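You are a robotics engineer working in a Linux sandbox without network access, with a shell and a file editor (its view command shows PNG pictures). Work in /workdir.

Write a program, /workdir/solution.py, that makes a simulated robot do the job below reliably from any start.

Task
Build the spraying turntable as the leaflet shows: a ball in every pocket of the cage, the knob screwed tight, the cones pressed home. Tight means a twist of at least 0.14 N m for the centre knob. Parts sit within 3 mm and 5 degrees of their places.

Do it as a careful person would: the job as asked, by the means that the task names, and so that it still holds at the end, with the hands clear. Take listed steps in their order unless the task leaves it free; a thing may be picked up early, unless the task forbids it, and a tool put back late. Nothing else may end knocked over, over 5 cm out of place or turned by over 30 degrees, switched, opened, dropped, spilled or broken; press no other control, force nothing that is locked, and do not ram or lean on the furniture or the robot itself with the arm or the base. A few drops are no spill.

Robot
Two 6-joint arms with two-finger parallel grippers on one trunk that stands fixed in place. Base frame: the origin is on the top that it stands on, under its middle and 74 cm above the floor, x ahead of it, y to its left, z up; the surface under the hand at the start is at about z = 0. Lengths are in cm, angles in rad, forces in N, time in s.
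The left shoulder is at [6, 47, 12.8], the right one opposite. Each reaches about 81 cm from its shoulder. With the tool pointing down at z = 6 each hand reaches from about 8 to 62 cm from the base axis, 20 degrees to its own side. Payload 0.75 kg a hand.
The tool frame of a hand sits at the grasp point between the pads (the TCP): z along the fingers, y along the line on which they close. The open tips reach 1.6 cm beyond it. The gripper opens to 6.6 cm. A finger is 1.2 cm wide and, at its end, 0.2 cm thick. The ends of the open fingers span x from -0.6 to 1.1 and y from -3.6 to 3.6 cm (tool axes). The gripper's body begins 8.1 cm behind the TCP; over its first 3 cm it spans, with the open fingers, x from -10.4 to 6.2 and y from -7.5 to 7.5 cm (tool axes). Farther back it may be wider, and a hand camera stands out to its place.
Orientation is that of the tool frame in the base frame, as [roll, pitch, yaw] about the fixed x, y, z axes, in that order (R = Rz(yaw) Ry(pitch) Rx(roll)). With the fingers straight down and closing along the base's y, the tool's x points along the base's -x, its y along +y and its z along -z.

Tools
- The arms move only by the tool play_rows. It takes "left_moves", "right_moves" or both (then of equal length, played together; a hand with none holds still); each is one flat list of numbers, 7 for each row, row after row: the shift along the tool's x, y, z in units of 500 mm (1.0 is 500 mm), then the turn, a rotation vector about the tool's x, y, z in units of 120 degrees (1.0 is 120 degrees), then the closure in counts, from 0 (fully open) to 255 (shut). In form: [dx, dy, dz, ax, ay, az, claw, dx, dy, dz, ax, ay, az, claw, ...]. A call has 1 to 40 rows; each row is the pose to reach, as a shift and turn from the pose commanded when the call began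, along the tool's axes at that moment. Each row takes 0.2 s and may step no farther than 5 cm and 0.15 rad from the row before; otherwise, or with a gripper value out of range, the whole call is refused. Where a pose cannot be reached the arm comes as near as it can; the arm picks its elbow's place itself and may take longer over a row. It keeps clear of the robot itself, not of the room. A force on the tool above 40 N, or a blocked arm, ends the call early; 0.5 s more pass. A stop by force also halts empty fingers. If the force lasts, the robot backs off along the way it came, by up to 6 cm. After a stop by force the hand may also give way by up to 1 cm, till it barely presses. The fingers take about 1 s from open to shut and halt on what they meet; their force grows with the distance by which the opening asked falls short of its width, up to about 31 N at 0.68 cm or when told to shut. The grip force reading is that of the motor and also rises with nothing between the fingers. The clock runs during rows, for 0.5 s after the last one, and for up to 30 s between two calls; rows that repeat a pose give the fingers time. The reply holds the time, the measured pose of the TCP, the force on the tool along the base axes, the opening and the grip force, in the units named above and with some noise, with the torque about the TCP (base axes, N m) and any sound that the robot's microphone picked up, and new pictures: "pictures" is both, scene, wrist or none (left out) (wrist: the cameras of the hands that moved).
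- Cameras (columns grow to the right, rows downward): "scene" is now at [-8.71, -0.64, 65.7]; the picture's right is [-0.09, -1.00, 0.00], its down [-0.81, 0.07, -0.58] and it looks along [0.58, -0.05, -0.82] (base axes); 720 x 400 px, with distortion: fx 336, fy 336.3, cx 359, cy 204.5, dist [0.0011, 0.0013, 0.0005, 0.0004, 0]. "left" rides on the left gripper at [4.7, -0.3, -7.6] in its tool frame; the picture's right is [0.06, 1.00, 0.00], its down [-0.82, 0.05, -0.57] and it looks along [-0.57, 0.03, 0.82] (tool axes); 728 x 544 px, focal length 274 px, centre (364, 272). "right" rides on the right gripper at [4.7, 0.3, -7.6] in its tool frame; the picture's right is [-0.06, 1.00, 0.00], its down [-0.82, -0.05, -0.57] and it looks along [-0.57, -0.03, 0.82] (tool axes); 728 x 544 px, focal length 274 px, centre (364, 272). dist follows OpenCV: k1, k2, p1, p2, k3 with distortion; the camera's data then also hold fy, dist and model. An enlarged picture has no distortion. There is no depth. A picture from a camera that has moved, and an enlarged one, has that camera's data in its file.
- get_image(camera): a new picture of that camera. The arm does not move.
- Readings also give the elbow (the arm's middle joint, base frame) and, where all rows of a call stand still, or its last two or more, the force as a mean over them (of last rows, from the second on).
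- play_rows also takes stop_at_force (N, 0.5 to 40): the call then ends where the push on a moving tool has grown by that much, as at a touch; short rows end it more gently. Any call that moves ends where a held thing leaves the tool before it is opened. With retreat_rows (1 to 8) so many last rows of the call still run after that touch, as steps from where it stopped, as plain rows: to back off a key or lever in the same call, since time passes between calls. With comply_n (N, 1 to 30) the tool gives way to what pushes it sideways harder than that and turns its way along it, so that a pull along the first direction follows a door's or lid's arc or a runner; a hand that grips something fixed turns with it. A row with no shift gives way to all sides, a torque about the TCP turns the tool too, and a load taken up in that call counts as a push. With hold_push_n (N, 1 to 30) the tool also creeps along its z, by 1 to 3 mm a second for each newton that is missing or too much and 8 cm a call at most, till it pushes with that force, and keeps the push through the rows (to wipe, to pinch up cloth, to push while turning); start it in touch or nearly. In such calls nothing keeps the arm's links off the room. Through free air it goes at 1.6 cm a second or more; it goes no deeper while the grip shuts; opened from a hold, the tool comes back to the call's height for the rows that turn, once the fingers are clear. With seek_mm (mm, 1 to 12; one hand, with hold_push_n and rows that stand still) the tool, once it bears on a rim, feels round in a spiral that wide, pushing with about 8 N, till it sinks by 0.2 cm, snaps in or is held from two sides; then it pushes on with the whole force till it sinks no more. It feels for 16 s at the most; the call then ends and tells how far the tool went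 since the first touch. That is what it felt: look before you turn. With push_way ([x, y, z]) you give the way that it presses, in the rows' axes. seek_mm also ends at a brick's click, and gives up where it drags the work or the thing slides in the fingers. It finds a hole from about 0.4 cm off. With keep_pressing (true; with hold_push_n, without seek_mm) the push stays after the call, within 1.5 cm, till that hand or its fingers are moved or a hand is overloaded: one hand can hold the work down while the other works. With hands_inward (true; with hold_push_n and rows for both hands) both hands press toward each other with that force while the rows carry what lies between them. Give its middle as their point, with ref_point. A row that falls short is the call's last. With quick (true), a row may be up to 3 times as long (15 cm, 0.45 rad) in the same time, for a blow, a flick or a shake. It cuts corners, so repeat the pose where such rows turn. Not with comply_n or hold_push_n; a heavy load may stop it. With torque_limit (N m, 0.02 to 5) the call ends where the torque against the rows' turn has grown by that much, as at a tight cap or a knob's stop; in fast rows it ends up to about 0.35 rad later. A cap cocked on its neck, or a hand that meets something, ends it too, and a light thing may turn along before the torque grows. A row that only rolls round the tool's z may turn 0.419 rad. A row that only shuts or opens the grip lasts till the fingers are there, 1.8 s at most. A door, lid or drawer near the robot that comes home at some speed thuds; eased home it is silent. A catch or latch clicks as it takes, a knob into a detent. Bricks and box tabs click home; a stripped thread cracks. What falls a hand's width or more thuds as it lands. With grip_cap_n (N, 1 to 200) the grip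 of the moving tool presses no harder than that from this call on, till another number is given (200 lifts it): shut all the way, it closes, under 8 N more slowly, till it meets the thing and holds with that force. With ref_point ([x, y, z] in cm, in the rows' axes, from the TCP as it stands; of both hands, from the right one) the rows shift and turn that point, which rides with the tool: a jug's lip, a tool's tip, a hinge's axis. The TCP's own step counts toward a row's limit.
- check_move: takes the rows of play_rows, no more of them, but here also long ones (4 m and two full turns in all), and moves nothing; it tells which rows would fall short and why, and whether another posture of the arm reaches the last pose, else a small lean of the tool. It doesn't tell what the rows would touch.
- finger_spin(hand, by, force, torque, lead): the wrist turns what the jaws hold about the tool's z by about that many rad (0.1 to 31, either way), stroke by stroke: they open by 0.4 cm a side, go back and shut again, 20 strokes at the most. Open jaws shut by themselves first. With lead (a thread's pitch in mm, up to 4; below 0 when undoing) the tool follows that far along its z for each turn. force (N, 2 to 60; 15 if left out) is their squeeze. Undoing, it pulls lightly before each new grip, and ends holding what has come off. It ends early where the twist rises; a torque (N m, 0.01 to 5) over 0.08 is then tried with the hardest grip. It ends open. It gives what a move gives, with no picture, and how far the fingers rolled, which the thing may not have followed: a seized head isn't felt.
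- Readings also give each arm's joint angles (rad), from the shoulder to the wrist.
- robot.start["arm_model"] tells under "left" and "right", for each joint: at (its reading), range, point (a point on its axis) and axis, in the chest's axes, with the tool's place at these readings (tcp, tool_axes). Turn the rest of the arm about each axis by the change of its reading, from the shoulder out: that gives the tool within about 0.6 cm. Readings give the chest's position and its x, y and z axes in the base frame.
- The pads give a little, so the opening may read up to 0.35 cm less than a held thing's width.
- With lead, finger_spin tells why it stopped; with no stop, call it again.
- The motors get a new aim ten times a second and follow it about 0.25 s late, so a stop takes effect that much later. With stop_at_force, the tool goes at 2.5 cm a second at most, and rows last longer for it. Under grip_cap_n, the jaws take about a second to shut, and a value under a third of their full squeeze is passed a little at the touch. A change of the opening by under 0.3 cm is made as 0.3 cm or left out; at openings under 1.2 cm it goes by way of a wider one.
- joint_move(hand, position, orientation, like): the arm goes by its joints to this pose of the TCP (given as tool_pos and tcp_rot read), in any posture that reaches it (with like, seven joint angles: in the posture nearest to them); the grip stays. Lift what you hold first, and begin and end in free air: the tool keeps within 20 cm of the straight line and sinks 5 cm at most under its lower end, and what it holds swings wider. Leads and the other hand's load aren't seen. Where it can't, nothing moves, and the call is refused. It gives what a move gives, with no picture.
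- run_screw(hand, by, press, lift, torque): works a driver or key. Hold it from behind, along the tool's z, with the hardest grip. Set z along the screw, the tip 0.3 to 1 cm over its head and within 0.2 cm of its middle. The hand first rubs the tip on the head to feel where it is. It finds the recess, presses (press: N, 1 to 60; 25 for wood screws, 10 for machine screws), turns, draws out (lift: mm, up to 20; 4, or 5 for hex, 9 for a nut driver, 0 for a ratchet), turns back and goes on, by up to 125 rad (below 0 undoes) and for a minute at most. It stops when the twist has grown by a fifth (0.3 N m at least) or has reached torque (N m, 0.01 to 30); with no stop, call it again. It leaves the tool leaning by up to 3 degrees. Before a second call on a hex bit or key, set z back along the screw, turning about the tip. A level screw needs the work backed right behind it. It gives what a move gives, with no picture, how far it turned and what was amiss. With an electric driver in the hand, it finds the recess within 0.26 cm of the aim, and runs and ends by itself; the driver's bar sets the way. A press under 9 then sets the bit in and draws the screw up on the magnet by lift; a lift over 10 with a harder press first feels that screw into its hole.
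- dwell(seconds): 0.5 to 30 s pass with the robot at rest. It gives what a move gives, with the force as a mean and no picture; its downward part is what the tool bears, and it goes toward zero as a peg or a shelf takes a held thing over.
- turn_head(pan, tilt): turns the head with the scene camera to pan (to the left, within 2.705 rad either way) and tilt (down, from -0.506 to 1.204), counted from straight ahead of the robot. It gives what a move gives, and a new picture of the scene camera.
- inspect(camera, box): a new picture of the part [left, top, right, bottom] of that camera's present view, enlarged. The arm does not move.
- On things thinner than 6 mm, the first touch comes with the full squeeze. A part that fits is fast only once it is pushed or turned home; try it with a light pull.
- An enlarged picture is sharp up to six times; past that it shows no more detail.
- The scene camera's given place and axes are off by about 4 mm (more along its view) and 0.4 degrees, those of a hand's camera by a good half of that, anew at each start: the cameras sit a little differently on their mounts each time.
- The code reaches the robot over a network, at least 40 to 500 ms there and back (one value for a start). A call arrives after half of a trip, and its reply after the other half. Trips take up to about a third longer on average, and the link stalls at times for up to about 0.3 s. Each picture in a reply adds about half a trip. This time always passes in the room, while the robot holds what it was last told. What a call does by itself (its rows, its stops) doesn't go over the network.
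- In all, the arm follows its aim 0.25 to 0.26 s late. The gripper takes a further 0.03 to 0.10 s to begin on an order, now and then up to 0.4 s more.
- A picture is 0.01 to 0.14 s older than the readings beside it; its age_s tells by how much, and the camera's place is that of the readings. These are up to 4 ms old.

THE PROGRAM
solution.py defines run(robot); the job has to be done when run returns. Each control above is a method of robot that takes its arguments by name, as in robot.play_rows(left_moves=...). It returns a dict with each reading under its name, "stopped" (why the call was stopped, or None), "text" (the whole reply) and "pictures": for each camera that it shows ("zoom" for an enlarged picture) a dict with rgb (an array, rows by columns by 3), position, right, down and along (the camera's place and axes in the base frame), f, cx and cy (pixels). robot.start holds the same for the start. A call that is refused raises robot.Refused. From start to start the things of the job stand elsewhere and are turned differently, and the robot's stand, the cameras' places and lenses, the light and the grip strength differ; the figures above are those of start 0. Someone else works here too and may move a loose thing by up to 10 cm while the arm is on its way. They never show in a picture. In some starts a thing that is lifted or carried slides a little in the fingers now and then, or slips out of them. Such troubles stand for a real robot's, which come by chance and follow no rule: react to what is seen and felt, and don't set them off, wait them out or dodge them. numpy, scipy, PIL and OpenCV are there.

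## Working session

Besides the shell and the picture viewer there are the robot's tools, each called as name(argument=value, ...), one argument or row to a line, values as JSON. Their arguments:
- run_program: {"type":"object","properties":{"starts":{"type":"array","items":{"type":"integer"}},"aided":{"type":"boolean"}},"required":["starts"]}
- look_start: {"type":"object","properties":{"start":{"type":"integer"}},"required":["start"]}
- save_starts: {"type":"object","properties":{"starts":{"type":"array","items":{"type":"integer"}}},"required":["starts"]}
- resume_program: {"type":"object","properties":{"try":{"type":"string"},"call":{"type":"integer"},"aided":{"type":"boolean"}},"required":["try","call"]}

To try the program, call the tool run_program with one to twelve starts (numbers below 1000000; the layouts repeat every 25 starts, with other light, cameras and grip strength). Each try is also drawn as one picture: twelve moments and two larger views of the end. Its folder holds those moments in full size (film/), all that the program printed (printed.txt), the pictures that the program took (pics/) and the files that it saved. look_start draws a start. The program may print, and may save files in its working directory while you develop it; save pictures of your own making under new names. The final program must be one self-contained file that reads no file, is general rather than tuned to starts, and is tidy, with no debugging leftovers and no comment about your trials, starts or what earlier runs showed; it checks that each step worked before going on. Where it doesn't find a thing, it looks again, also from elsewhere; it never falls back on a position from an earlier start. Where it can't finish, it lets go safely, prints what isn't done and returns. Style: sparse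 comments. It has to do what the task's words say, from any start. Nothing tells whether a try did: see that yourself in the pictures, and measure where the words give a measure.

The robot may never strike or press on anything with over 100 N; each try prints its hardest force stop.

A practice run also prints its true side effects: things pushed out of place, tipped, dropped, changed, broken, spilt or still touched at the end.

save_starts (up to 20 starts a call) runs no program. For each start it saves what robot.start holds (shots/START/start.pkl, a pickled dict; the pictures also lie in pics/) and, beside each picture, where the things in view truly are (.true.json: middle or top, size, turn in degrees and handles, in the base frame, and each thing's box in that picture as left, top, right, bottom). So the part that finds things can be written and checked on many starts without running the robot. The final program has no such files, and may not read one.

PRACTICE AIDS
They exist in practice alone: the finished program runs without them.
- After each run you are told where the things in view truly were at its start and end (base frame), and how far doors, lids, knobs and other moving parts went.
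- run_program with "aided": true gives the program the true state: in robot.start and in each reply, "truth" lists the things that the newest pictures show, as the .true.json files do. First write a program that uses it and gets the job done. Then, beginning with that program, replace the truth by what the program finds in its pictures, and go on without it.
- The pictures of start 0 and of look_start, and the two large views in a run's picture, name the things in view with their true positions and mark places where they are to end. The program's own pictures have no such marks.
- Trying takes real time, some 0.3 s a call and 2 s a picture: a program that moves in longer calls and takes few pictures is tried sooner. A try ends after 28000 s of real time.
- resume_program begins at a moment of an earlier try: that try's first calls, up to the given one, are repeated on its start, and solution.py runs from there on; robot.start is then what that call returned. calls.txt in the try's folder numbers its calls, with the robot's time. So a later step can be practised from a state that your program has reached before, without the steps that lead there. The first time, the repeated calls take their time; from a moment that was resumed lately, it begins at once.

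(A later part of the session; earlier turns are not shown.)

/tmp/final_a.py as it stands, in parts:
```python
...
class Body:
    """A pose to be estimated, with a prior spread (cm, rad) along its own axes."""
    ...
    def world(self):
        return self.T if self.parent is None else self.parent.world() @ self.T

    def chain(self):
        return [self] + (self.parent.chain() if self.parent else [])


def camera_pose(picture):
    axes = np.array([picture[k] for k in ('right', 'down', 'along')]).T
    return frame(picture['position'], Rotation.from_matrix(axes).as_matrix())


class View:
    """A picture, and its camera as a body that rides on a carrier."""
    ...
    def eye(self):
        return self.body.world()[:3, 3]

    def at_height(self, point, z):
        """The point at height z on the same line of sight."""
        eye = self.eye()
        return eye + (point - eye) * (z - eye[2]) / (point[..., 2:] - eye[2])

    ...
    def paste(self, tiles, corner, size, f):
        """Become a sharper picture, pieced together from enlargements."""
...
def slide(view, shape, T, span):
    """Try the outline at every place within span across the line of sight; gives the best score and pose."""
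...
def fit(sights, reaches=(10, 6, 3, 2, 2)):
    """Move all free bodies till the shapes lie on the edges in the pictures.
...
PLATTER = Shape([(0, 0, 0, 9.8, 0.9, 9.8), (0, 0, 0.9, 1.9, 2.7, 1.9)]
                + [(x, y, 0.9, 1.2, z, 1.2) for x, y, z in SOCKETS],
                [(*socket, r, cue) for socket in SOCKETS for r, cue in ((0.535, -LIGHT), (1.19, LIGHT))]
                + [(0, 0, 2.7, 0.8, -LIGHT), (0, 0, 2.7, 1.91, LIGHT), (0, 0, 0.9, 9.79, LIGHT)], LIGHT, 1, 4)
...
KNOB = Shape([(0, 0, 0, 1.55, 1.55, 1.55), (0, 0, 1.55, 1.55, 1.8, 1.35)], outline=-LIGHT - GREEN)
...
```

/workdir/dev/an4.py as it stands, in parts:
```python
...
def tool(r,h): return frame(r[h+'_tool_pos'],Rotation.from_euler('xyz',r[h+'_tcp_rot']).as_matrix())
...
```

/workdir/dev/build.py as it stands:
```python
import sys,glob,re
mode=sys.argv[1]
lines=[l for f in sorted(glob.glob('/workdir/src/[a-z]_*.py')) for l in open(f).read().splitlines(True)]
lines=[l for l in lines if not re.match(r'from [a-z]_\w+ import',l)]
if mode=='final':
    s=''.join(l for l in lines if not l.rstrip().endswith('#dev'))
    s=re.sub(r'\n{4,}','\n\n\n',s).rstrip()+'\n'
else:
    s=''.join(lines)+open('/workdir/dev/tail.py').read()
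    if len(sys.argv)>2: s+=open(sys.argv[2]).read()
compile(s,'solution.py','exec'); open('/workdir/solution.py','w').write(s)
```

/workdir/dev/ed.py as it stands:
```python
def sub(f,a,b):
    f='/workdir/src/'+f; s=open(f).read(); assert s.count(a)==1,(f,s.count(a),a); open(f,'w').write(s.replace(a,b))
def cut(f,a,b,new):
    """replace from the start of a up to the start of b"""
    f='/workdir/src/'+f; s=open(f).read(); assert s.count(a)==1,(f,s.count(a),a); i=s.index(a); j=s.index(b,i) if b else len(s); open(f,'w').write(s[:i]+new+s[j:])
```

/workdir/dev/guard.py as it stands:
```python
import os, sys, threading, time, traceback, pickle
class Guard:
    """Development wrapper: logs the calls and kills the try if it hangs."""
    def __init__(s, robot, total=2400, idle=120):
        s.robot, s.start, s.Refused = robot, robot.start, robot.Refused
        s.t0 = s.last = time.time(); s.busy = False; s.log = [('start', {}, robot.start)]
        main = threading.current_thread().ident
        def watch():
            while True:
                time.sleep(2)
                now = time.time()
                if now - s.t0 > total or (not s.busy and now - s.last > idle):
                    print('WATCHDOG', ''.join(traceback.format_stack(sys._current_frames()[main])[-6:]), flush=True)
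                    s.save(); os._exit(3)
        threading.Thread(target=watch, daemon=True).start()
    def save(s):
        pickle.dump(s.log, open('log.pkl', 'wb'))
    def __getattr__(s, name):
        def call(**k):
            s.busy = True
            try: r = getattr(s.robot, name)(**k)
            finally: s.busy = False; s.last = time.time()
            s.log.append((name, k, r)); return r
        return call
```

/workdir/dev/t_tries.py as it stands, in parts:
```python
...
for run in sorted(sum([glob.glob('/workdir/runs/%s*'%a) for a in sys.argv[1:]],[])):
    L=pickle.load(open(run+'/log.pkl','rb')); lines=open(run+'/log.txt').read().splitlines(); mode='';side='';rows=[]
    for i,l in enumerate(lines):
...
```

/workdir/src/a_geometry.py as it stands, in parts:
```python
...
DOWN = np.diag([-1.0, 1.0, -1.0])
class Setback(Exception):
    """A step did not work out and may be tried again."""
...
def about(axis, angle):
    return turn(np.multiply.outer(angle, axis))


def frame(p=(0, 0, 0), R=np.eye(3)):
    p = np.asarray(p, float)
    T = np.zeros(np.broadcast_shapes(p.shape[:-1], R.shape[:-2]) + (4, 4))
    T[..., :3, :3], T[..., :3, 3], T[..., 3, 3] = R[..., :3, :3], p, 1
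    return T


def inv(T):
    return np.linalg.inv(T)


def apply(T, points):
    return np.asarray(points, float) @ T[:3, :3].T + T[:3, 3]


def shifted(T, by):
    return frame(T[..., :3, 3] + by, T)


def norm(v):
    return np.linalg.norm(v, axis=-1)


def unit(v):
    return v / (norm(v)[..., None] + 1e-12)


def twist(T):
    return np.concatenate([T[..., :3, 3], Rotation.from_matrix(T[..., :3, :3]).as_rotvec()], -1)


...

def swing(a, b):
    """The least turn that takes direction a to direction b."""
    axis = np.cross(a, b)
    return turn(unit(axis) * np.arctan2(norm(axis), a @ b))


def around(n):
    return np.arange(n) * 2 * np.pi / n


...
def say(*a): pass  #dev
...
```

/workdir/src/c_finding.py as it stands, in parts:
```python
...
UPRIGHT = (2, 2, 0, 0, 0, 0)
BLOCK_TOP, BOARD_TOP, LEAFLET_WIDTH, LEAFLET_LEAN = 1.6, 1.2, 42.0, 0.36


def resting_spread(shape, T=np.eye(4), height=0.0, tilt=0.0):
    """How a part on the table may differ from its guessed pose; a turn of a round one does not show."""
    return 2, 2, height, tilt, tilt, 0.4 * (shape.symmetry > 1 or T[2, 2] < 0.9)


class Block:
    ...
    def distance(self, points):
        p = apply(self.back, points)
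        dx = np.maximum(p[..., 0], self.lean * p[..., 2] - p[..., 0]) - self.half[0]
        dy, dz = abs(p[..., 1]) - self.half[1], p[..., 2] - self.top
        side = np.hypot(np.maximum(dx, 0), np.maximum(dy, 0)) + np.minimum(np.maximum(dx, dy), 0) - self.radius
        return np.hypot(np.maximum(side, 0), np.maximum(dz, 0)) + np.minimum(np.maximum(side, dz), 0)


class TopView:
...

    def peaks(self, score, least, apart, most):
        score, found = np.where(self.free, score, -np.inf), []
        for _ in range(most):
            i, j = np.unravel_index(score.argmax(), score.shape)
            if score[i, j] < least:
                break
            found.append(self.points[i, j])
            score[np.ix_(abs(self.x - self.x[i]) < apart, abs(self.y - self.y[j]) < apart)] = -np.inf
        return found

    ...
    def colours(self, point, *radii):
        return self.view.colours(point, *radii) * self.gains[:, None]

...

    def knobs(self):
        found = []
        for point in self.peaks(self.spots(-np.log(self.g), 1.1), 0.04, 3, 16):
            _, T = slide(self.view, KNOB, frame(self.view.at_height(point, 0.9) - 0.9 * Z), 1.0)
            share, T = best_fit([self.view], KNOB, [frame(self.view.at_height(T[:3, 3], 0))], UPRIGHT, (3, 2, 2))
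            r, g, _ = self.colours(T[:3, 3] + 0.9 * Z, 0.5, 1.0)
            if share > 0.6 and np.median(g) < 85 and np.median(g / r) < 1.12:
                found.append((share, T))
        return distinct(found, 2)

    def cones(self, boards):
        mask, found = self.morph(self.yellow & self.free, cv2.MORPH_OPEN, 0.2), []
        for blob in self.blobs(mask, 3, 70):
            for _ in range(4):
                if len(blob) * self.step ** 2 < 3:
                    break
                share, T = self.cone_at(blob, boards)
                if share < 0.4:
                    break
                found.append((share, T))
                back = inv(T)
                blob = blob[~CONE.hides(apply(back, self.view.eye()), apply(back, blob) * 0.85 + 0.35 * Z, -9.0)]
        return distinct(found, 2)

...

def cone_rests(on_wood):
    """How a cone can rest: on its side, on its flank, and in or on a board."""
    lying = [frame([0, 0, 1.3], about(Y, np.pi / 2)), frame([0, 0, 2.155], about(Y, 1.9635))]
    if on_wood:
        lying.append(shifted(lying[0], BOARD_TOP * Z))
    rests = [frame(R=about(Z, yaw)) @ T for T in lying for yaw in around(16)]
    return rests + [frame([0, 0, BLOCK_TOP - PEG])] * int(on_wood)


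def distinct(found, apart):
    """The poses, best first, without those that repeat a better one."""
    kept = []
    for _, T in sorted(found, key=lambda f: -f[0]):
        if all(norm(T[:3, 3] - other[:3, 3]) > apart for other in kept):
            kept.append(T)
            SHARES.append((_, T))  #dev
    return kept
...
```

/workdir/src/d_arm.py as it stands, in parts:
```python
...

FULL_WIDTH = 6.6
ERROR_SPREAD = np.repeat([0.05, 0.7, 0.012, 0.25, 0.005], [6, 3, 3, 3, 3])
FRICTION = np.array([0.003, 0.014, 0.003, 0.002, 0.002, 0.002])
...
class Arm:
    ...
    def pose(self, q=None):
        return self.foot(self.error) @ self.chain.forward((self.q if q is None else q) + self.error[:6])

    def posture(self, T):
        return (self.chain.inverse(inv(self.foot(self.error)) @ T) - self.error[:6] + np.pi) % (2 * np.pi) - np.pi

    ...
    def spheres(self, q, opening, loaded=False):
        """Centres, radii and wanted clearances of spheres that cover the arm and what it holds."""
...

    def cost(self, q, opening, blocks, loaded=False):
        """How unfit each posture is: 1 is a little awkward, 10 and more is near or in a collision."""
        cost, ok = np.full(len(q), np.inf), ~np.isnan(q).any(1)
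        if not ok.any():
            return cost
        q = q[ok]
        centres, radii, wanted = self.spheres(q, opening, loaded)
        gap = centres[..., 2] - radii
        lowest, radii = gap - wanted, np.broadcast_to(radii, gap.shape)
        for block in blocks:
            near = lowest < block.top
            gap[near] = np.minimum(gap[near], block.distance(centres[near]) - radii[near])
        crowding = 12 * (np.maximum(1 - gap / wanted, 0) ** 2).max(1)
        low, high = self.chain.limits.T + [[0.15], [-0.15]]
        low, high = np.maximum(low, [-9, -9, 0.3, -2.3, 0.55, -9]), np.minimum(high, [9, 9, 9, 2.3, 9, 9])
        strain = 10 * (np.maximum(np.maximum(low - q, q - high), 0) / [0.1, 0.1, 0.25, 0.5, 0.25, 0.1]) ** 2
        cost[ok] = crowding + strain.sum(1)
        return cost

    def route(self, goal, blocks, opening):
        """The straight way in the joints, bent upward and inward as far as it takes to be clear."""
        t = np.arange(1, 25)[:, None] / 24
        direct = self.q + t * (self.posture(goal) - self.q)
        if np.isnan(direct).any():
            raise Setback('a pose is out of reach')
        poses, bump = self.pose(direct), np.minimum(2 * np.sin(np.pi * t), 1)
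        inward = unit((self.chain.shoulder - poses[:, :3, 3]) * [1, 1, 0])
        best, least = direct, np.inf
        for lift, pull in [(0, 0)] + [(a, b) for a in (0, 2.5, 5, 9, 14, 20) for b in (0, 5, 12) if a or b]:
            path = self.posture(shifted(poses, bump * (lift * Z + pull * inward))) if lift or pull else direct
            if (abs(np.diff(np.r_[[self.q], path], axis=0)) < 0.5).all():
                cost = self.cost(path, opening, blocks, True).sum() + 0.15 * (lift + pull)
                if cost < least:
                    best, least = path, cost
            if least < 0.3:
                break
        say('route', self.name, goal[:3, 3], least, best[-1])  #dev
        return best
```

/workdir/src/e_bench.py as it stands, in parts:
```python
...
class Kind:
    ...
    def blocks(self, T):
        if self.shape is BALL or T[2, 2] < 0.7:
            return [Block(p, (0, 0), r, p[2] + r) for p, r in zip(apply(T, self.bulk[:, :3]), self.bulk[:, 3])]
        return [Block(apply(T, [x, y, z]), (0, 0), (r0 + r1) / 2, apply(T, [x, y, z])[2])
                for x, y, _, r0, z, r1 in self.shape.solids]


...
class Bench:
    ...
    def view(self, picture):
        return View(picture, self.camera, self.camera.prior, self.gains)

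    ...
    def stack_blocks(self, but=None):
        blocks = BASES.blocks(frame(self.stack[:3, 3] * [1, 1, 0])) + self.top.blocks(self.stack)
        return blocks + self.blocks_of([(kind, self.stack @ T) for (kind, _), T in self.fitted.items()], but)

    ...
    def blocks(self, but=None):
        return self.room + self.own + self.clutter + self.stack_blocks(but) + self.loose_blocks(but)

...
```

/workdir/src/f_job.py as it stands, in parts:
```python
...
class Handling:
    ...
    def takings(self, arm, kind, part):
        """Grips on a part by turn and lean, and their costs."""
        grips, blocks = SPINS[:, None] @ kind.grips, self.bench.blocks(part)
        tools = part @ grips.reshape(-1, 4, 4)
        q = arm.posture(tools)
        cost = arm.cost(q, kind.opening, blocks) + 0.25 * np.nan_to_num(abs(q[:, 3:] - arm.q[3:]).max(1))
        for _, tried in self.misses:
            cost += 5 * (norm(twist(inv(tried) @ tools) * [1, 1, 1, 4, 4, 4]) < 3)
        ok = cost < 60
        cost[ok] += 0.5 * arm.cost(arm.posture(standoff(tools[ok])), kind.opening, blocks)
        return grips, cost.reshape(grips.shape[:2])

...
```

```bash
cd /workdir && cat runs/036_start119/pics/289_left.json | head -c 600; echo; cat > dev/t_119.py <<'E'
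import sys,json,numpy as np
sys.path.insert(0,'/workdir/src')
from f_job import *
from PIL import Image
np.set_printoptions(precision=2,suppress=True)
def load(f):
    d=json.load(open(f+'.json')); d['rgb']=np.array(Image.open(f+'.png').convert('RGB')); return d
P='/workdir/runs/036_start119/pics/'
p0=load(P+'000_left'); print(p0.keys())
mount=frame([4.7,-0.3,-7.6],Rotation.from_matrix(np.array([[0.06,1,0],[-0.82,0.05,-0.57],[-0.57,0.03,0.82]]).T).as_matrix())
ims=[]
for n in ('289','303','315','328'):
    p=load(P+n+'_left'); C=camera_pose(p); tool=C@inv(mount)
    print(n,'tool read',tool[:3,3],tool[:3,2])
    cam=Body(C,(1.5,1.5,1.5,0.08,0.08,0.08))
    v=View(p,cam,C)
    held=frame([0,0,1.9],DOWN)
    kb=Body(inv(mount)@held,(0.3,0.3,0.3,0.05,0.05,0),cam)
    best=(0,)
    for yaw in np.arange(0,90,10):
        cam.T=cam.prior.copy(); st=Body(frame([32,-1,3.9],about(Z,np.radians(yaw))),(0,0,0,0,0,0.3))
        s=fit([(v,PLATTER,st,[(KNOB,kb)])],(25,16,9,6,3,2))[0]
        if s>best[0]: best=(s,cam.T.copy(),st)
    cam.T=best[1]; cam.spread[:]=0
    s2=fit([(v,KNOB,kb)],(9,6,3,2))[0]
    print('  platter',best[0],'knob',s2,'knob world',kb.world()[:3,3],kb.world()[:3,2],'in tool',(mount@kb.T)[:3,3],'tool true',(cam.T@inv(mount))[:3,3],(cam.T@inv(mount))[:3,2])
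E
python3 dev/t_119.py
```

```text
{"position": [32.71, -5.32, 18.15], "right": [-0.9995, 0.0262, 0.0179], "down": [0.0317, 0.7846, 0.6191], "along": [0.0022, 0.6194, -0.7851], "f": 273.7, "cx": 364.0, "cy": 272.0, "age_s": 0.039}
dict_keys(['position', 'right', 'down', 'along', 'f', 'cx', 'cy', 'age_s', 'rgb'])
289 tool read [32.68 -0.16 10.85] [-0.02  0.06 -1.  ]
  platter 0.4786516853932584 knob 0.6559139784946236 knob world [32.02 -1.06  9.07] [ 0.01 -0.01  1.  ] in tool [-0.03 -0.1   1.89] tool true [31.94 -1.1  10.96] [-0.01  0.01 -1.  ]
303 tool read [32.39 -0.17 11.5 ] [-0.01  0.03 -1.  ]
  platter 0.4690265486725664 knob 0.1595744680851064 knob world [31.68 -1.19  9.8 ] [0.01 0.03 1.  ] in tool [ 0.03 -0.06  1.83] tool true [31.63 -1.1  11.63] [-0.01 -0.02 -1.  ]
315 tool read [32.19 -0.04 11.44] [ 0.05 -0.01 -1.  ]
  platter 0.4700665188470067 knob 0.18888888888888888 knob world [31.53 -1.08  9.69] [-0.05  0.06  1.  ] in tool [ 0.   -0.03  1.92] tool true [31.4  -0.96 11.6 ] [ 0.05 -0.06 -1.  ]
328 tool read [32.64  0.07 11.28] [ 0.04 -0.03 -1.  ]
  platter 0.44026548672566373 knob 0.17894736842105263 knob world [32.02 -1.06  9.72] [-0.05  0.09  1.  ] in tool [ 0.05 -0.07  1.8 ] tool true [31.87 -0.86 11.51] [ 0.05 -0.08 -1.  ]
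```

```bash
cd /workdir && grep -c "press -5" runs/0[23]*_start*/log.txt | sed 's/runs\///g; s/\/log.txt//g; s/_start/_/g' | awk -F: '$2>0{c[$2]++; if($2>1) print} END{for(k in c) print "n="k, c[k]}'; for f in runs/03[345]_start*/log.txt; do grep -E "press (5|-5) " $f | head -2 | sed -e 's/  */ /g' -e 's/\[ /[/g' | awk -F'[][]' '{printf "%s | %s  ||  ", $2, $4}'; echo; done | grep . | head -40
```

```text
037_104:8
n=1 32
n=8 1
1.2 1.4 9.8 | 0.09 -0.01 1.38  ||  4.2 6.4 -7.7 | -0.17 0.2 -0.28  ||  
-0.8 -1.4 4.3 | -0.28 -0.03 1.5   ||  1.4 0.2 -10.5 | 0.02 -0. -0.08  ||  
-0.8 1.8 9.7 | 0.09 0.49 1.44  ||  -1.3 2.4 -14.9 | 0. 0.2 0.   ||  
-3.6 -5.5 6.1 | 0.08 0.09 1.49  ||  3.9 8.4 -7.4 | 0.11 -0.1 -0.1   ||  
1.3 2.2 15.5 | 0.14 0.06 1.61  ||  3.1 5.1 -11.1 | -0.2 0.12 -0.31  ||  
-1.3 -3.9 11.8 | -0.1 0.65 0.97  ||  4.1 4. -10.2 | 0.09 -0.11 -0.11  ||  
-6.8 12.1 7.5 | 0.32 0.51 1.34  ||  5.7 -11. -10.1 | -0.12 0.21 0.09  ||  
3.5 5.6 13.7 | -0.59 0.66 0.54  ||  1.2 1.9 -10.  | 0.2 -0.1 -0.1  ||  
1. 0.1 9.1 | -0.07 0.36 1.37  ||  -3.4 4.4 -15.2 | 0.11 -0.11 -0.1   ||  
0.8 1. 12.  | 0.22 0.31 0.98  ||  2.7 2.5 -14.1 | 0.01 0.21 -0.2   ||  
-3.3 -5.9 6.  | 0.36 0.33 2.15  ||  7.5 14.2 -10.1 | 0.07 -0.23 0.28  ||  
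-3.3 -4.6 10.9 | -0.1 -0.2 1.14  ||  0.6 2.2 -12.9 | -0.17 0.18 -0.2   ||  
-5.2 -7.3 4.2 | 0.19 0.44 0.89  ||  0.6 -0.1 -12.4 | -0.11 0.02 0.01  ||  
1.5 -0.3 14.7 | 1.22 0.81 1.08  ||  3.9 5.7 -11.5 | 0.1 -0.2 -0.   ||  
0.4 0.5 6.8 | -0.97 -0.32 1.71  ||  -2.4 -4.7 -17.3 | 0. -0.09 0.   ||  
8.6 -14.4 4.  | -0.44 -0.33 0.66  ||  1.8 -3.9 -12.1 | 0.01 -0.01 -0.2   ||  
-1.7 -5.5 10.4 | -0.94 -0.15 0.1   ||  -0.7 -1.4 -12.5 | -0.1 -0.1 0.1  ||  
3.2 5.4 15.  | -0.09 -0.34 0.82  ||  8.6 14.3 -5.7 | -0.03 -0. -0.13  ||  
5.4 9.5 13.3 | -0.71 -0.53 1.44  ||  1.4 3. -13.3 | -0.2 0.1 -0.1  ||  
3.3 5.3 12.1 | -0.92 -0.15 1.54  ||  5.6 10.3 -8.3 | 0.04 0.02 -0.15  ||  
2.4 -3.2 14.3 | -0.03 0.99 1.11  ||  -5.2 8.5 -13.6 | -0.01 -0.02 -0.01  ||  
4. -8.4 12.7 | 0.23 0.88 1.29  ||  -0.2 0.6 -12.1 | -0.04 0.01 -0.22  ||  
```

```bash
cd /workdir && cat > solution.py <<'E'
import numpy as np
def tell(tag, r):
    T = r.get('truth') or []
    T = T['things'] if isinstance(T, dict) else T
    k = [(t['centre'], t.get('tilt'), t['yaw']) for t in T if t['name'] in ('centre knob', 'turntable base', 'turntable platter')]
    print(tag, r.get('left_tool_pos'), r.get('left_tcp_rot'), r.get('left_ft_force'), r.get('left_width'), r.get('left_joint angles', [0])[-1], k, r.get('heard', ''))
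def run(robot):
    tell('start', robot.start)
    tell('img', robot.get_image(camera='left'))
    for k in range(6):
        rows = [[0, 0, 0, 0, 0, a / np.radians(120), 255] for a in (0.3, 0.6, 0.85)]
        tell('roll', robot.play_rows(left_moves=np.ravel(rows).tolist(), pictures='wrist'))
E
```

```text
(no output)
```

resume_program(
  try="036_start119",
  call=258,
  aided=true,
)

```text
start 119: the program ran to its end; ended at 421 s after 7 calls; force stops 0; side effects: tt knob is still touched; picture: runs/038_start119/film.png
truly, at the start (base frame, cm): ball cage middle [22.7, 22.2, 1.2], turned -167.0 degrees; turntable platter middle [20.1, -28.1, 1.4], turned 169.0 degrees; steel ball middle [62.1, 28.3, 1.3], turned 36.0 degrees; steel ball middle [41.4, 23.6, 2.5], turned -39.0 degrees; steel ball middle [52.9, 37.5, 1.3], turned -30.0 degrees; steel ball middle [38.2, 43.6, 1.3], turned -126.0 degrees; steel ball middle [47.4, 37.3, 1.3], turned -67.0 degrees; steel ball middle [46.2, 20.9, 2.2], turned 99.0 degrees; steel ball middle [40.3, -17.1, 1.3], turned 45.0 degrees; steel ball middle [48.1, -7.8, 1.3], turned 33.0 degrees; centre knob middle [47.3, 5.8, 0.9], turned 144.0 degrees; paint cone middle [64.6, -35.2, 1.3], turned -133.0 degrees; paint cone middle [39.7, -29.9, 1.3], turned -91.0 degrees; paint cone middle [43.5, -41.2, 1.3], turned 137.0 degrees; paint cone middle [54.6, -31.1, 1.1], turned -179.0 degrees; turntable base middle [32.0, -1.0, 3.8], turned -90.0 degrees
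truly, at the end (base frame, cm): ball cage middle [32.0, -1.0, 2.6], turned 120.0 degrees; turntable platter middle [32.0, -1.0, 5.3], turned 104.0 degrees; centre knob middle [32.3, -1.1, 8.5], turned 67.0 degrees; paint cone middle [64.6, -35.2, 1.3], turned -133.0 degrees; paint cone middle [39.7, -29.9, 1.3], turned -91.0 degrees; paint cone middle [43.5, -41.2, 1.3], turned 137.0 degrees; paint cone middle [54.6, -31.1, 1.1], turned -179.0 degrees; turntable base middle [32.0, -1.0, 3.8], turned -90.0 degrees; ball board middle [43.6, 22.8, 0.6], turned -81.0 degrees; cone block middle [48.0, -26.0, 0.8], turned -90.0 degrees; turntable leaflet middle [64.1, 0.0, 13.3], turned -92.0 degrees
start [32.57, 0.02, 9.28] [3.129, 0.026, -1.662] [-2.4, 4.4, 7.9] 3.08 2.538 [([32.0, -1.0, 5.3], 0, 104.0), ([32.0, -1.4, 8.5], 2, 0.0), ([32.0, -1.0, 3.8], 0, -90.0)] 
img None None None None 0 [([32.0, -1.0, 5.3], 0, 104.0), ([32.0, -1.4, 8.5], 2, 0.0), ([32.0, -1.0, 3.8], 0, -90.0)] 
roll [32.51, 0.02, 9.27] [3.112, 0.009, -2.505] [-1.2, 3.6, 7.9] 3.08 1.696 [([32.0, -1.0, 5.3], 0, 104.0), ([31.4, -1.2, 8.5], 1, -49.0), ([32.0, -1.0, 3.8], 0, -90.0)] 
roll [32.47, 0.04, 9.27] [3.115, -0.016, 2.925] [-6.9, 11.3, 5.2] 3.08 0.841 [([32.0, -1.0, 5.3], 0, 104.0), ([31.3, -0.7, 8.5], 1, -98.0), ([32.0, -1.0, 3.8], 0, -90.0)] 
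roll [32.48, 0.02, 9.27] [3.138, -0.029, 2.079] [-3.1, 5.1, 6.7] 3.08 -0.005 [([32.0, -1.0, 5.3], 0, 104.0), ([31.6, -0.3, 8.5], 1, -146.0), ([32.0, -1.0, 3.8], 0, -90.0)] 
roll [32.48, 0.03, 9.26] [-3.122, -0.022, 1.222] [-1.7, 2.2, 9.1] 3.08 -0.86 [([32.0, -1.0, 5.3], 0, 104.0), ([32.1, -0.2, 8.5], 1, 165.0), ([32.0, -1.0, 3.8], 0, -90.0)] 
roll [32.41, -0.01, 9.29] [-3.112, 0.0, 0.373] [-4.6, 7.3, 5.7] 3.08 -1.707 [([32.0, -1.0, 5.3], 0, 104.0), ([32.4, -0.6, 8.5], 1, 116.0), ([32.0, -1.0, 3.8], 0, -90.0)] 
roll [32.37, -0.05, 9.3] [-3.121, 0.024, -0.477] [-5.7, 9.6, 6.5] 3.08 -2.559 [([32.0, -1.0, 5.3], 0, 104.0), ([32.3, -1.1, 8.5], 1, 68.0), ([32.0, -1.0, 3.8], 0, -90.0)]
```

```bash
cd /workdir && ls runs/038_start119/pics | grep png | tail -9 | tr '\n' ' '; python3 - <<'E'
from PIL import Image
import glob
fs=['/workdir/runs/036_start119/pics/289_left.png',sorted(glob.glob('/workdir/runs/038_start119/pics/*_left.png'))[-7],'/workdir/runs/036_start119/pics/303_left.png','/workdir/runs/036_start119/pics/328_left.png']
print(fs)
W=Image.new('RGB',(1600,500))
for k,f in enumerate(fs):
    im=Image.open(f).convert('RGB')
    c=im.crop((294,140,434,315)).resize((400,500),Image.BICUBIC)
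    W.paste(c.point(lambda v:int(255*(v/255)**0.6)),(400*k,0))
W.save('/tmp/m.png')
E
```

```text
299_left.png 300_left.png 301_left.png 302_left.png 303_left.png 304_left.png 305_left.png ['/workdir/runs/036_start119/pics/289_left.png', '/workdir/runs/038_start119/pics/299_left.png', '/workdir/runs/036_start119/pics/303_left.png', '/workdir/runs/036_start119/pics/328_left.png']
```

View /tmp/m.png

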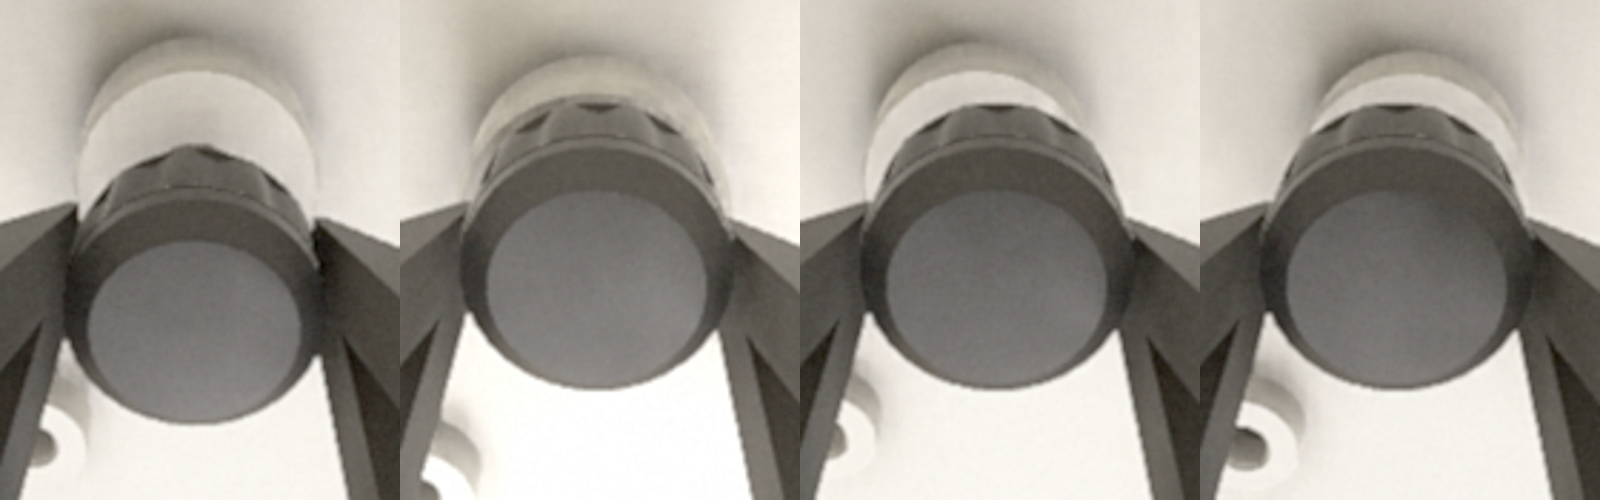

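```bash
cd /workdir && cat dev/tail.py dev/x1.py dev/ed.py; ls runs/037_start104/state | sort -n | tr '\n' ' '
```

```text
# ---- development hooks
import sys as _sys, pickle as _pickle, time as _time, traceback as _tb, os as _os, io as _io
_sys.path.insert(0, '/workdir/dev')
from guard import Guard as _Guard
np.set_printoptions(suppress=True, precision=2, linewidth=250)
_S = {'n': 0, 'robot': None, 'base': 0}
def _calls(): return _S['base'] + len(_S['robot'].log) - 1 if _S['robot'] else 0
def say(*a):
    with open('log.txt', 'a') as f:
        print('%d' % _calls(), *[('%.2f' % x if isinstance(x, float) else ' '.join(str(x).split())) for x in a], file=f)
def show(name, view, items):
    im = np.clip(view.rgb, 0, 255).astype(np.uint8)[..., ::-1].copy()
    for shape, body in items:
        for u in outline(view, shape, body)[1]:
            cv2.circle(im, tuple(int(x * 16) for x in u), 9, (0, 0, 255), -1, cv2.LINE_AA, 4)
    _S['n'] += 1
    _os.makedirs('seen', exist_ok=True); cv2.imwrite('seen/%03d_%d_%s.jpg' % (_calls(), _S['n'] % 10, name), im, [1, 92])
_KINDS = {k: v for k, v in globals().items() if isinstance(v, (Kind, Shape, Sphere))}
class _P(_pickle.Pickler):
    def persistent_id(s, o):
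        if o is _S['robot']: return 'robot'
        if isinstance(o, type) and o.__module__ == __name__: return 'class ' + o.__name__
        for k, v in _KINDS.items():
            if o is v: return k
class _U(_pickle.Unpickler):
    def persistent_load(s, k): return _S['robot'] if k == 'robot' else globals()[k.split()[-1]]
def mark(job, name):
    say('=====', name, 'clock', [r['clock'] for _, _, r in _S['robot'].log if 'clock' in r][-1], 'real', _time.time() - _S['robot'].t0)
    _os.makedirs('state', exist_ok=True)
    with open('state/%d.pkl' % _calls(), 'wb') as f: _P(f).dump(job)
def _load(path):
    _S['base'] = int(_os.path.basename(path)[:-4])
    return _U(open(path, 'rb')).load()
_run = run
def run(robot):
    robot = _S['robot'] = _Guard(robot, total=4500, idle=120)
    try:
        if '_trial' in globals(): _trial(robot)
        else: _run(robot)
    except Exception:
        say(_tb.format_exc()); print(_tb.format_exc()[-900:])
    finally:
        say('end real', _time.time() - robot.t0)
        _pickle.dump([(n, k, {a: ({c: {x: y for x, y in p.items() if x != 'rgb'} for c, p in b.items()} if a == 'pictures' else b) for a, b in r.items()}) for n, k, r in robot.log], open('log.pkl', 'wb'))
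def _trial(robot):
    job=Job(robot); job.survey(); b=job.bench; arm=job.arms[0]; job.calibrate(arm)
    out=[]; p=np.array([26,-6,24.]); d=unit(p+[0,5,0]-b.wide['position']); z=unit(np.array([0.1,-1,0])-d*(np.array([0.1,-1,0])@d))
    R0=np.array([d,np.cross(z,d),z]).T
    for opening,a in [(2.4,0),(2.4,1.571),(2.4,3.14),(5.6,3.14),(2.4,-1.571),(5.6,0)]:
        arm.set_opening(opening); T=frame(p,R0@about(Z,a))
        if np.isnan(arm.posture(T)).any() or abs(arm.posture(T)[5])>3: say('skip',arm.posture(T)); continue
        job.travel(arm,T)
        v=b.close_up(apply(arm.pose(),np.array([[x,y,z] for x in (-9,7) for y in (-7,7) for z in (2,-15)])))
        out.append((v.rgb.astype(np.uint8),v.f,v.c,v.body.world(),arm.pose(),float(arm.width),0))
    _pickle.dump(out,open('hand.pkl','wb'))
def sub(f,a,b):
    f='/workdir/src/'+f; s=open(f).read(); assert s.count(a)==1,(f,s.count(a),a); open(f,'w').write(s.replace(a,b))
def cut(f,a,b,new):
    """replace from the start of a up to the start of b"""
    f='/workdir/src/'+f; s=open(f).read(); assert s.count(a)==1,(f,s.count(a),a); i=s.index(a); j=s.index(b,i) if b else len(s); open(f,'w').write(s[:i]+new+s[j:])
0.pkl 41.pkl 64.pkl 73.pkl 86.pkl 100.pkl 113.pkl 128.pkl 149.pkl 166.pkl 189.pkl 199.pkl 208.pkl 223.pkl 233.pkl 252.pkl 261.pkl 303.pkl 316.pkl 318.pkl 328.pkl 365.pkl 374.pkl 376.pkl 386.pkl 388.pkl 398.pkl 400.pkl 410.pkl 498.pkl 507.pkl 
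```

```bash
cd /workdir && cat > /tmp/e1.py <<'E'
import sys; sys.path.insert(0,'/workdir/dev')
from ed import *
# routes keep a margin for the arm's straying
sub('d_arm.py','''    def cost(self, q, opening, blocks, loaded=False):
        """How unfit each posture is: 1 is a little awkward, 10 and more is near or in a collision."""
        cost, ok = np.full(len(q), np.inf), ~np.isnan(q).any(1)
        if not ok.any():
            return cost
        q = q[ok]
        centres, radii, wanted = self.spheres(q, opening, loaded)
        gap = centres[..., 2] - radii
        lowest, radii = gap - wanted, np.broadcast_to(radii, gap.shape)
''','''    def cost(self, q, opening, blocks, stray=None):
        """How unfit each posture is: 1 is a little awkward, 10 and more is near or in a collision.

        On a route, stray is how far the moving arm may be off each posture, and what it holds counts too.
        """
        cost, ok = np.full(len(q), np.inf), ~np.isnan(q).any(1)
        if not ok.any():
            return cost
        centres, radii, wanted = self.spheres(q[ok], opening, stray is not None)
        q, stray, gap = q[ok], 0 if stray is None else stray[ok, None], centres[..., 2] - radii
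        lowest, radii = gap - np.maximum(wanted, stray), np.broadcast_to(radii, gap.shape)
''')
sub('d_arm.py','''        crowding = 12 * (np.maximum(1 - gap / wanted, 0) ** 2).max(1)
''','''        crowding = (12 * np.maximum(1 - gap / wanted, 0) ** 2 + np.clip(stray - gap, 0, stray) ** 2).max(1)
''')
cut('d_arm.py','''        t = np.arange(1, 25)[:, None] / 24
''','''        say('route', self.name''','''        phase = np.linspace(0, np.pi, 41)[1:, None]
        direct = self.q + (1 - np.cos(phase)) / 2 * (self.posture(goal) - self.q)
        if np.isnan(direct).any():
            raise Setback('a pose is out of reach')
        poses, bump = self.pose(direct), np.minimum(2 * np.sin(phase), 1)
        inward = unit((self.chain.shoulder - poses[:, :3, 3]) * [1, 1, 0])
        stray = np.minimum(0.5 * np.minimum(*(norm((poses - end)[:, :3, 3]) for end in (self.pose(), goal))), STRAY)
        best, least = direct, np.inf
        for lift, pull in [(0, 0)] + [(a, b) for a in (0, 2.5, 5, 9, 14, 20) for b in (0, 5, 12) if a or b]:
            path = self.posture(shifted(poses, bump * (lift * Z + pull * inward))) if lift or pull else direct
            if 0.15 * (lift + pull) < least and (abs(np.diff(np.r_[[self.q], path], axis=0)) < 0.6).all():
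                cost = self.cost(path, opening, blocks, stray).sum() + 0.15 * (lift + pull)
                if cost < least:
                    best, least = path, cost
''')
sub('d_arm.py','FULL_WIDTH = 6.6\n','FULL_WIDTH, STRAY = 6.6, 2.5\n')
E
cp src/d_arm.py /tmp/d_arm_old.py; python3 /tmp/e1.py && sed -n '/def cost/,$p' src/d_arm.py
cat > dev/t_route.py <<'E'
"""plan the route of a saved state again and tell its clearance"""
import sys,pickle,numpy as np,time
src=open('/workdir/solution.py').read()
G={'__name__':'solution'}; exec(compile(src,'solution.py','exec'),G); globals().update({k:v for k,v in G.items() if not k.startswith('__')})
G['say']=lambda *a: print(*[(' '.join(str(x).split())) for x in a])
job=G['_load']('/workdir/runs/037_start104/state/166.pkl')
arm=job.arms[0]; b=job.bench
def clearance(path,opening):
    fine=np.array([np.interp(np.linspace(0,len(path),400),np.arange(len(path)+1),j) for j in np.r_[[arm.q],path].T]).T
    c,r,w=arm.spheres(fine,opening)
    gap=np.min([bl.distance(c)-r for bl in b.stack_blocks()],0).min(1)
    k=gap[10:].argmin()+10
    print('least gap',gap[k].round(2),'at',arm.pose(fine[k])[:3,3],'top z',arm.pose(fine)[:,2,3].max().round(1))
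goal=arm.pose(np.array([0.5,0.34,1.61,-0.04,1.19,1.24]))
t=np.arange(1,25)[:,None]/24
clearance(arm.q+t*(arm.posture(goal)-arm.q),4.3)
t0=time.time(); p=arm.route(goal,b.blocks(),4.3); print(time.time()-t0); clearance(p,4.3)
E
python3 dev/build.py dev && cd /tmp && python3 /workdir/dev/t_route.py
```

```text
    def cost(self, q, opening, blocks, stray=None):
        """How unfit each posture is: 1 is a little awkward, 10 and more is near or in a collision.

        On a route, stray is how far the moving arm may be off each posture, and what it holds counts too.
        """
        cost, ok = np.full(len(q), np.inf), ~np.isnan(q).any(1)
        if not ok.any():
            return cost
        centres, radii, wanted = self.spheres(q[ok], opening, stray is not None)
        q, stray, gap = q[ok], 0 if stray is None else stray[ok, None], centres[..., 2] - radii
        lowest, radii = gap - np.maximum(wanted, stray), np.broadcast_to(radii, gap.shape)
        for block in blocks:
            near = lowest < block.top
            gap[near] = np.minimum(gap[near], block.distance(centres[near]) - radii[near])
        crowding = (12 * np.maximum(1 - gap / wanted, 0) ** 2 + np.clip(stray - gap, 0, stray) ** 2).max(1)
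        low, high = self.chain.limits.T + [[0.15], [-0.15]]
        low, high = np.maximum(low, [-9, -9, 0.3, -2.3, 0.55, -9]), np.minimum(high, [9, 9, 9, 2.3, 9, 9])
        strain = 10 * (np.maximum(np.maximum(low - q, q - high), 0) / [0.1, 0.1, 0.25, 0.5, 0.25, 0.1]) ** 2
        cost[ok] = crowding + strain.sum(1)
        return cost

    def route(self, goal, blocks, opening):
        """The straight way in the joints, bent upward and inward as far as it takes to be clear."""
        phase = np.linspace(0, np.pi, 41)[1:, None]
        direct = self.q + (1 - np.cos(phase)) / 2 * (self.posture(goal) - self.q)
        if np.isnan(direct).any():
            raise Setback('a pose is out of reach')
        poses, bump = self.pose(direct), np.minimum(2 * np.sin(phase), 1)
        inward = unit((self.chain.shoulder - poses[:, :3, 3]) * [1, 1, 0])
        stray = np.minimum(0.5 * np.minimum(*(norm((poses - end)[:, :3, 3]) for end in (self.pose(), goal))), STRAY)
        best, least = direct, np.inf
        for lift, pull in [(0, 0)] + [(a, b) for a in (0, 2.5, 5, 9, 14, 20) for b in (0, 5, 12) if a or b]:
            path = self.posture(shifted(poses, bump * (lift * Z + pull * inward))) if lift or pull else direct
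            if 0.15 * (lift + pull) < least and (abs(np.diff(np.r_[[self.q], path], axis=0)) < 0.6).all():
                cost = self.cost(path, opening, blocks, stray).sum() + 0.15 * (lift + pull)
                if cost < least:
                    best, least = path, cost
        say('route', self.name, goal[:3, 3], least, best[-1])  #dev
        return best
least gap -0.08 at [ 25.72 -17.34   8.54] top z 8.7
route left [44.18 27.54 8.06] 0.75 [ 0.5 0.34 1.61 -0.04 1.19 1.24]
0.013509750366210938
least gap 3.17 at [ 23.2  -18.95  11.35] top z 13.5
```

```bash
cd /workdir && cat > /tmp/e2.py <<'E'
import sys; sys.path.insert(0,'/workdir/dev')
from ed import *
sub('d_arm.py','''        stray = np.minimum(0.5 * np.minimum(*(norm((poses - end)[:, :3, 3]) for end in (self.pose(), goal))), STRAY)
''','''        stray = np.minimum(0.5 * np.minimum(apart(self.pose(), poses), apart(goal, poses)), STRAY)
''')
sub('a_geometry.py','''def swing(a, b):''','''def apart(A, B):
    """The distance between two poses, with a turn counted as the arc of a hand."""
    return norm(twist(inv(A) @ B) * [1, 1, 1, 4, 4, 4])


def swing(a, b):''')
sub('f_job.py','cost += 5 * (norm(twist(inv(tried) @ tools) * [1, 1, 1, 4, 4, 4]) < 3)','cost += 5 * (apart(tried, tools) < 3)')
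sub('c_finding.py','def distinct(found, apart):','def distinct(found, spacing):')
sub('c_finding.py','other[:3, 3]) > apart for','other[:3, 3]) > spacing for')
sub('c_finding.py','def peaks(self, score, least, apart, most):','def peaks(self, score, least, spacing, most):')
sub('c_finding.py','abs(self.x - self.x[i]) < apart, abs(self.y - self.y[j]) < apart)','abs(self.x - self.x[i]) < spacing, abs(self.y - self.y[j]) < spacing)')

# a knob on its rim or upside down
cut('c_finding.py','    def knobs(self):','    def cones(self, boards):','''    def knobs(self):
        """Dark spots with the outline of a knob that lies flat, or else of one on its rim."""
        spots, found = self.peaks(self.spots(-np.log(self.g), 1.1), 0.04, 3, 16), []
        for rests in ([np.eye(4)], KNOB_ON_RIM[:6]):
            for spot in spots:
                r, g, _ = self.colours(spot, 0.4, 0.8)
                if np.median(g) < 85 and np.median(g / r) < 1.12:
                    found.append(max((fit_resting(self.view, KNOB, rest, 0.9, spot) for rest in rests), key=lambda f: f[0]))
            if found := [f for f in found if f[0] > 0.6]:
                break
        return distinct(found, 2)

''')
sub('c_finding.py','''def cone_rests(on_wood):''','''def fit_resting(view, shape, rest, middle, spot):
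    """Fit a part that rests this way with its middle on the line of sight to a spot."""
    def through(point):
        centre = apply(rest, middle * Z)
        return shifted(rest, view.at_height(point, centre[2]) - centre)

    T = through(apply(slide(view, shape, through(spot), 1.0)[1], middle * Z))
    body = Body(frame(R=T), parent=Body(frame(T[:3, 3]), resting_spread(shape, T)))
    return fit([(view, shape, body)], (3, 2, 2))[0], body.world()


def cone_rests(on_wood):''')
sub('c_finding.py','''LEAFLET_LEAN = 1.6, 1.2, 42.0, 0.36
''','''LEAFLET_LEAN = 1.6, 1.2, 42.0, 0.36
KNOB_ON_RIM = frame(R=about(Z, around(12))) @ frame([-0.9, 0, 1.55], about(Y, np.pi / 2))
KNOB_OVERTURNED = frame(1.8 * Z, DOWN)
''')
sub('c_finding.py','''    return 2, 2, height, tilt, tilt, 0.4 * (shape.symmetry > 1 or T[2, 2] < 0.9)''','''    return 2, 2, height, tilt, tilt, 0.4 * (shape.symmetry > 1 or abs(T[2, 2]) < 0.9)''')
E
python3 /tmp/e2.py; ls dev; sed -n 1,40p dev/t_knob.py
```

```text
__pycache__
an1.py
an10.py
an2.py
an3.py
an4.py
an5.py
an6.py
an7.py
an8.py
an9.py
build.py
cmds.py
ed.py
guard.py
join.py
kin.py
lg.sh
lib0.py
m1.png
m2.png
m3.png
m4.png
mont.py
pano.py
poses.pkl
replay.py
shapes.py
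sol_dev.py
sumr.py
t_119.py
t_aim.py
t_ball.py
t_ballh.py
t_cam.py
t_close.py
t_depth.py
t_find.py
t_hand.py
t_knob.py
t_knob2.py
t_ortho.py
t_route.py
t_slide.py
t_tries.py
tail.py
tr.py
vis.py
x1.py
x_head.py
x_peck.py
import sys,glob,os,re,pickle
sys.path.insert(0,'/workdir/dev'); os.chdir('/tmp')
import numpy as np, sol_dev as S
from replay import Replay
from sol_dev import *
np.set_printoptions(precision=2,suppress=True,linewidth=200)
S.say=lambda *a:None
cases=[]
for run in sorted(glob.glob('/workdir/runs/03[14]_*')):
    R=Replay(run); S._S['robot']=R
    states=sorted(int(os.path.basename(f)[:-4]) for f in glob.glob(run+'/state/*.pkl'))
    for l in open(run+'/log.txt'):
        if 'knob seen' not in l: continue
        n=int(l.split()[0]); st=max(s for s in states if s<n)
        job=S._U(open(run+'/state/%d.pkl'%st,'rb')).load()
        name=R.L[n][1]['camera']; arm=[a for a in job.arms if a.name==name][0]
        arm.note(R.L[n-1][2]); R.k=n-1
        pic=R.reply(n)['pictures'][name]
        hand=Body(arm.pose()); view=View(pic,hand,camera_pose(pic)@inv(arm.camera)@inv(untwist(arm.error[12:])),arm.gains)
        T=R.L[n][2]['truth']; T=T['things'] if isinstance(T,dict) else T
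        tip=apply(arm.pose(),4*Z)
        ks=[np.array(t['centre']) for t in T if 'knob' in t['name']]
        c=min(ks or [tip],key=lambda c:norm(c-tip))
        cases.append((os.path.basename(run),n,view,c,min(job.bench.loose[KNOBS] or [frame(c*[1,1,0])],key=lambda T:norm(T[:3,3]-tip))))
pickle.dump(cases,open('/tmp/knobcases.pkl','wb'))
tiles=[]
for r,n,v,c,g in cases:
    u=v.project(c).astype(int); u=np.clip(u,60,[660,480]); im=np.clip(v.rgb[u[1]-55:u[1]+55,u[0]-55:u[0]+55]*1.6,0,255).astype(np.uint8)
    tiles.append(cv2.resize(im,None,fx=2,fy=2)[...,::-1])
while len(tiles)%7: tiles.append(tiles[0]*0)
cv2.imwrite('/workdir/dev/m1.png',np.vstack([np.hstack(tiles[i:i+7]) for i in range(0,len(tiles),7)]))
print([(r,n) for r,n,*_ in cases])
```

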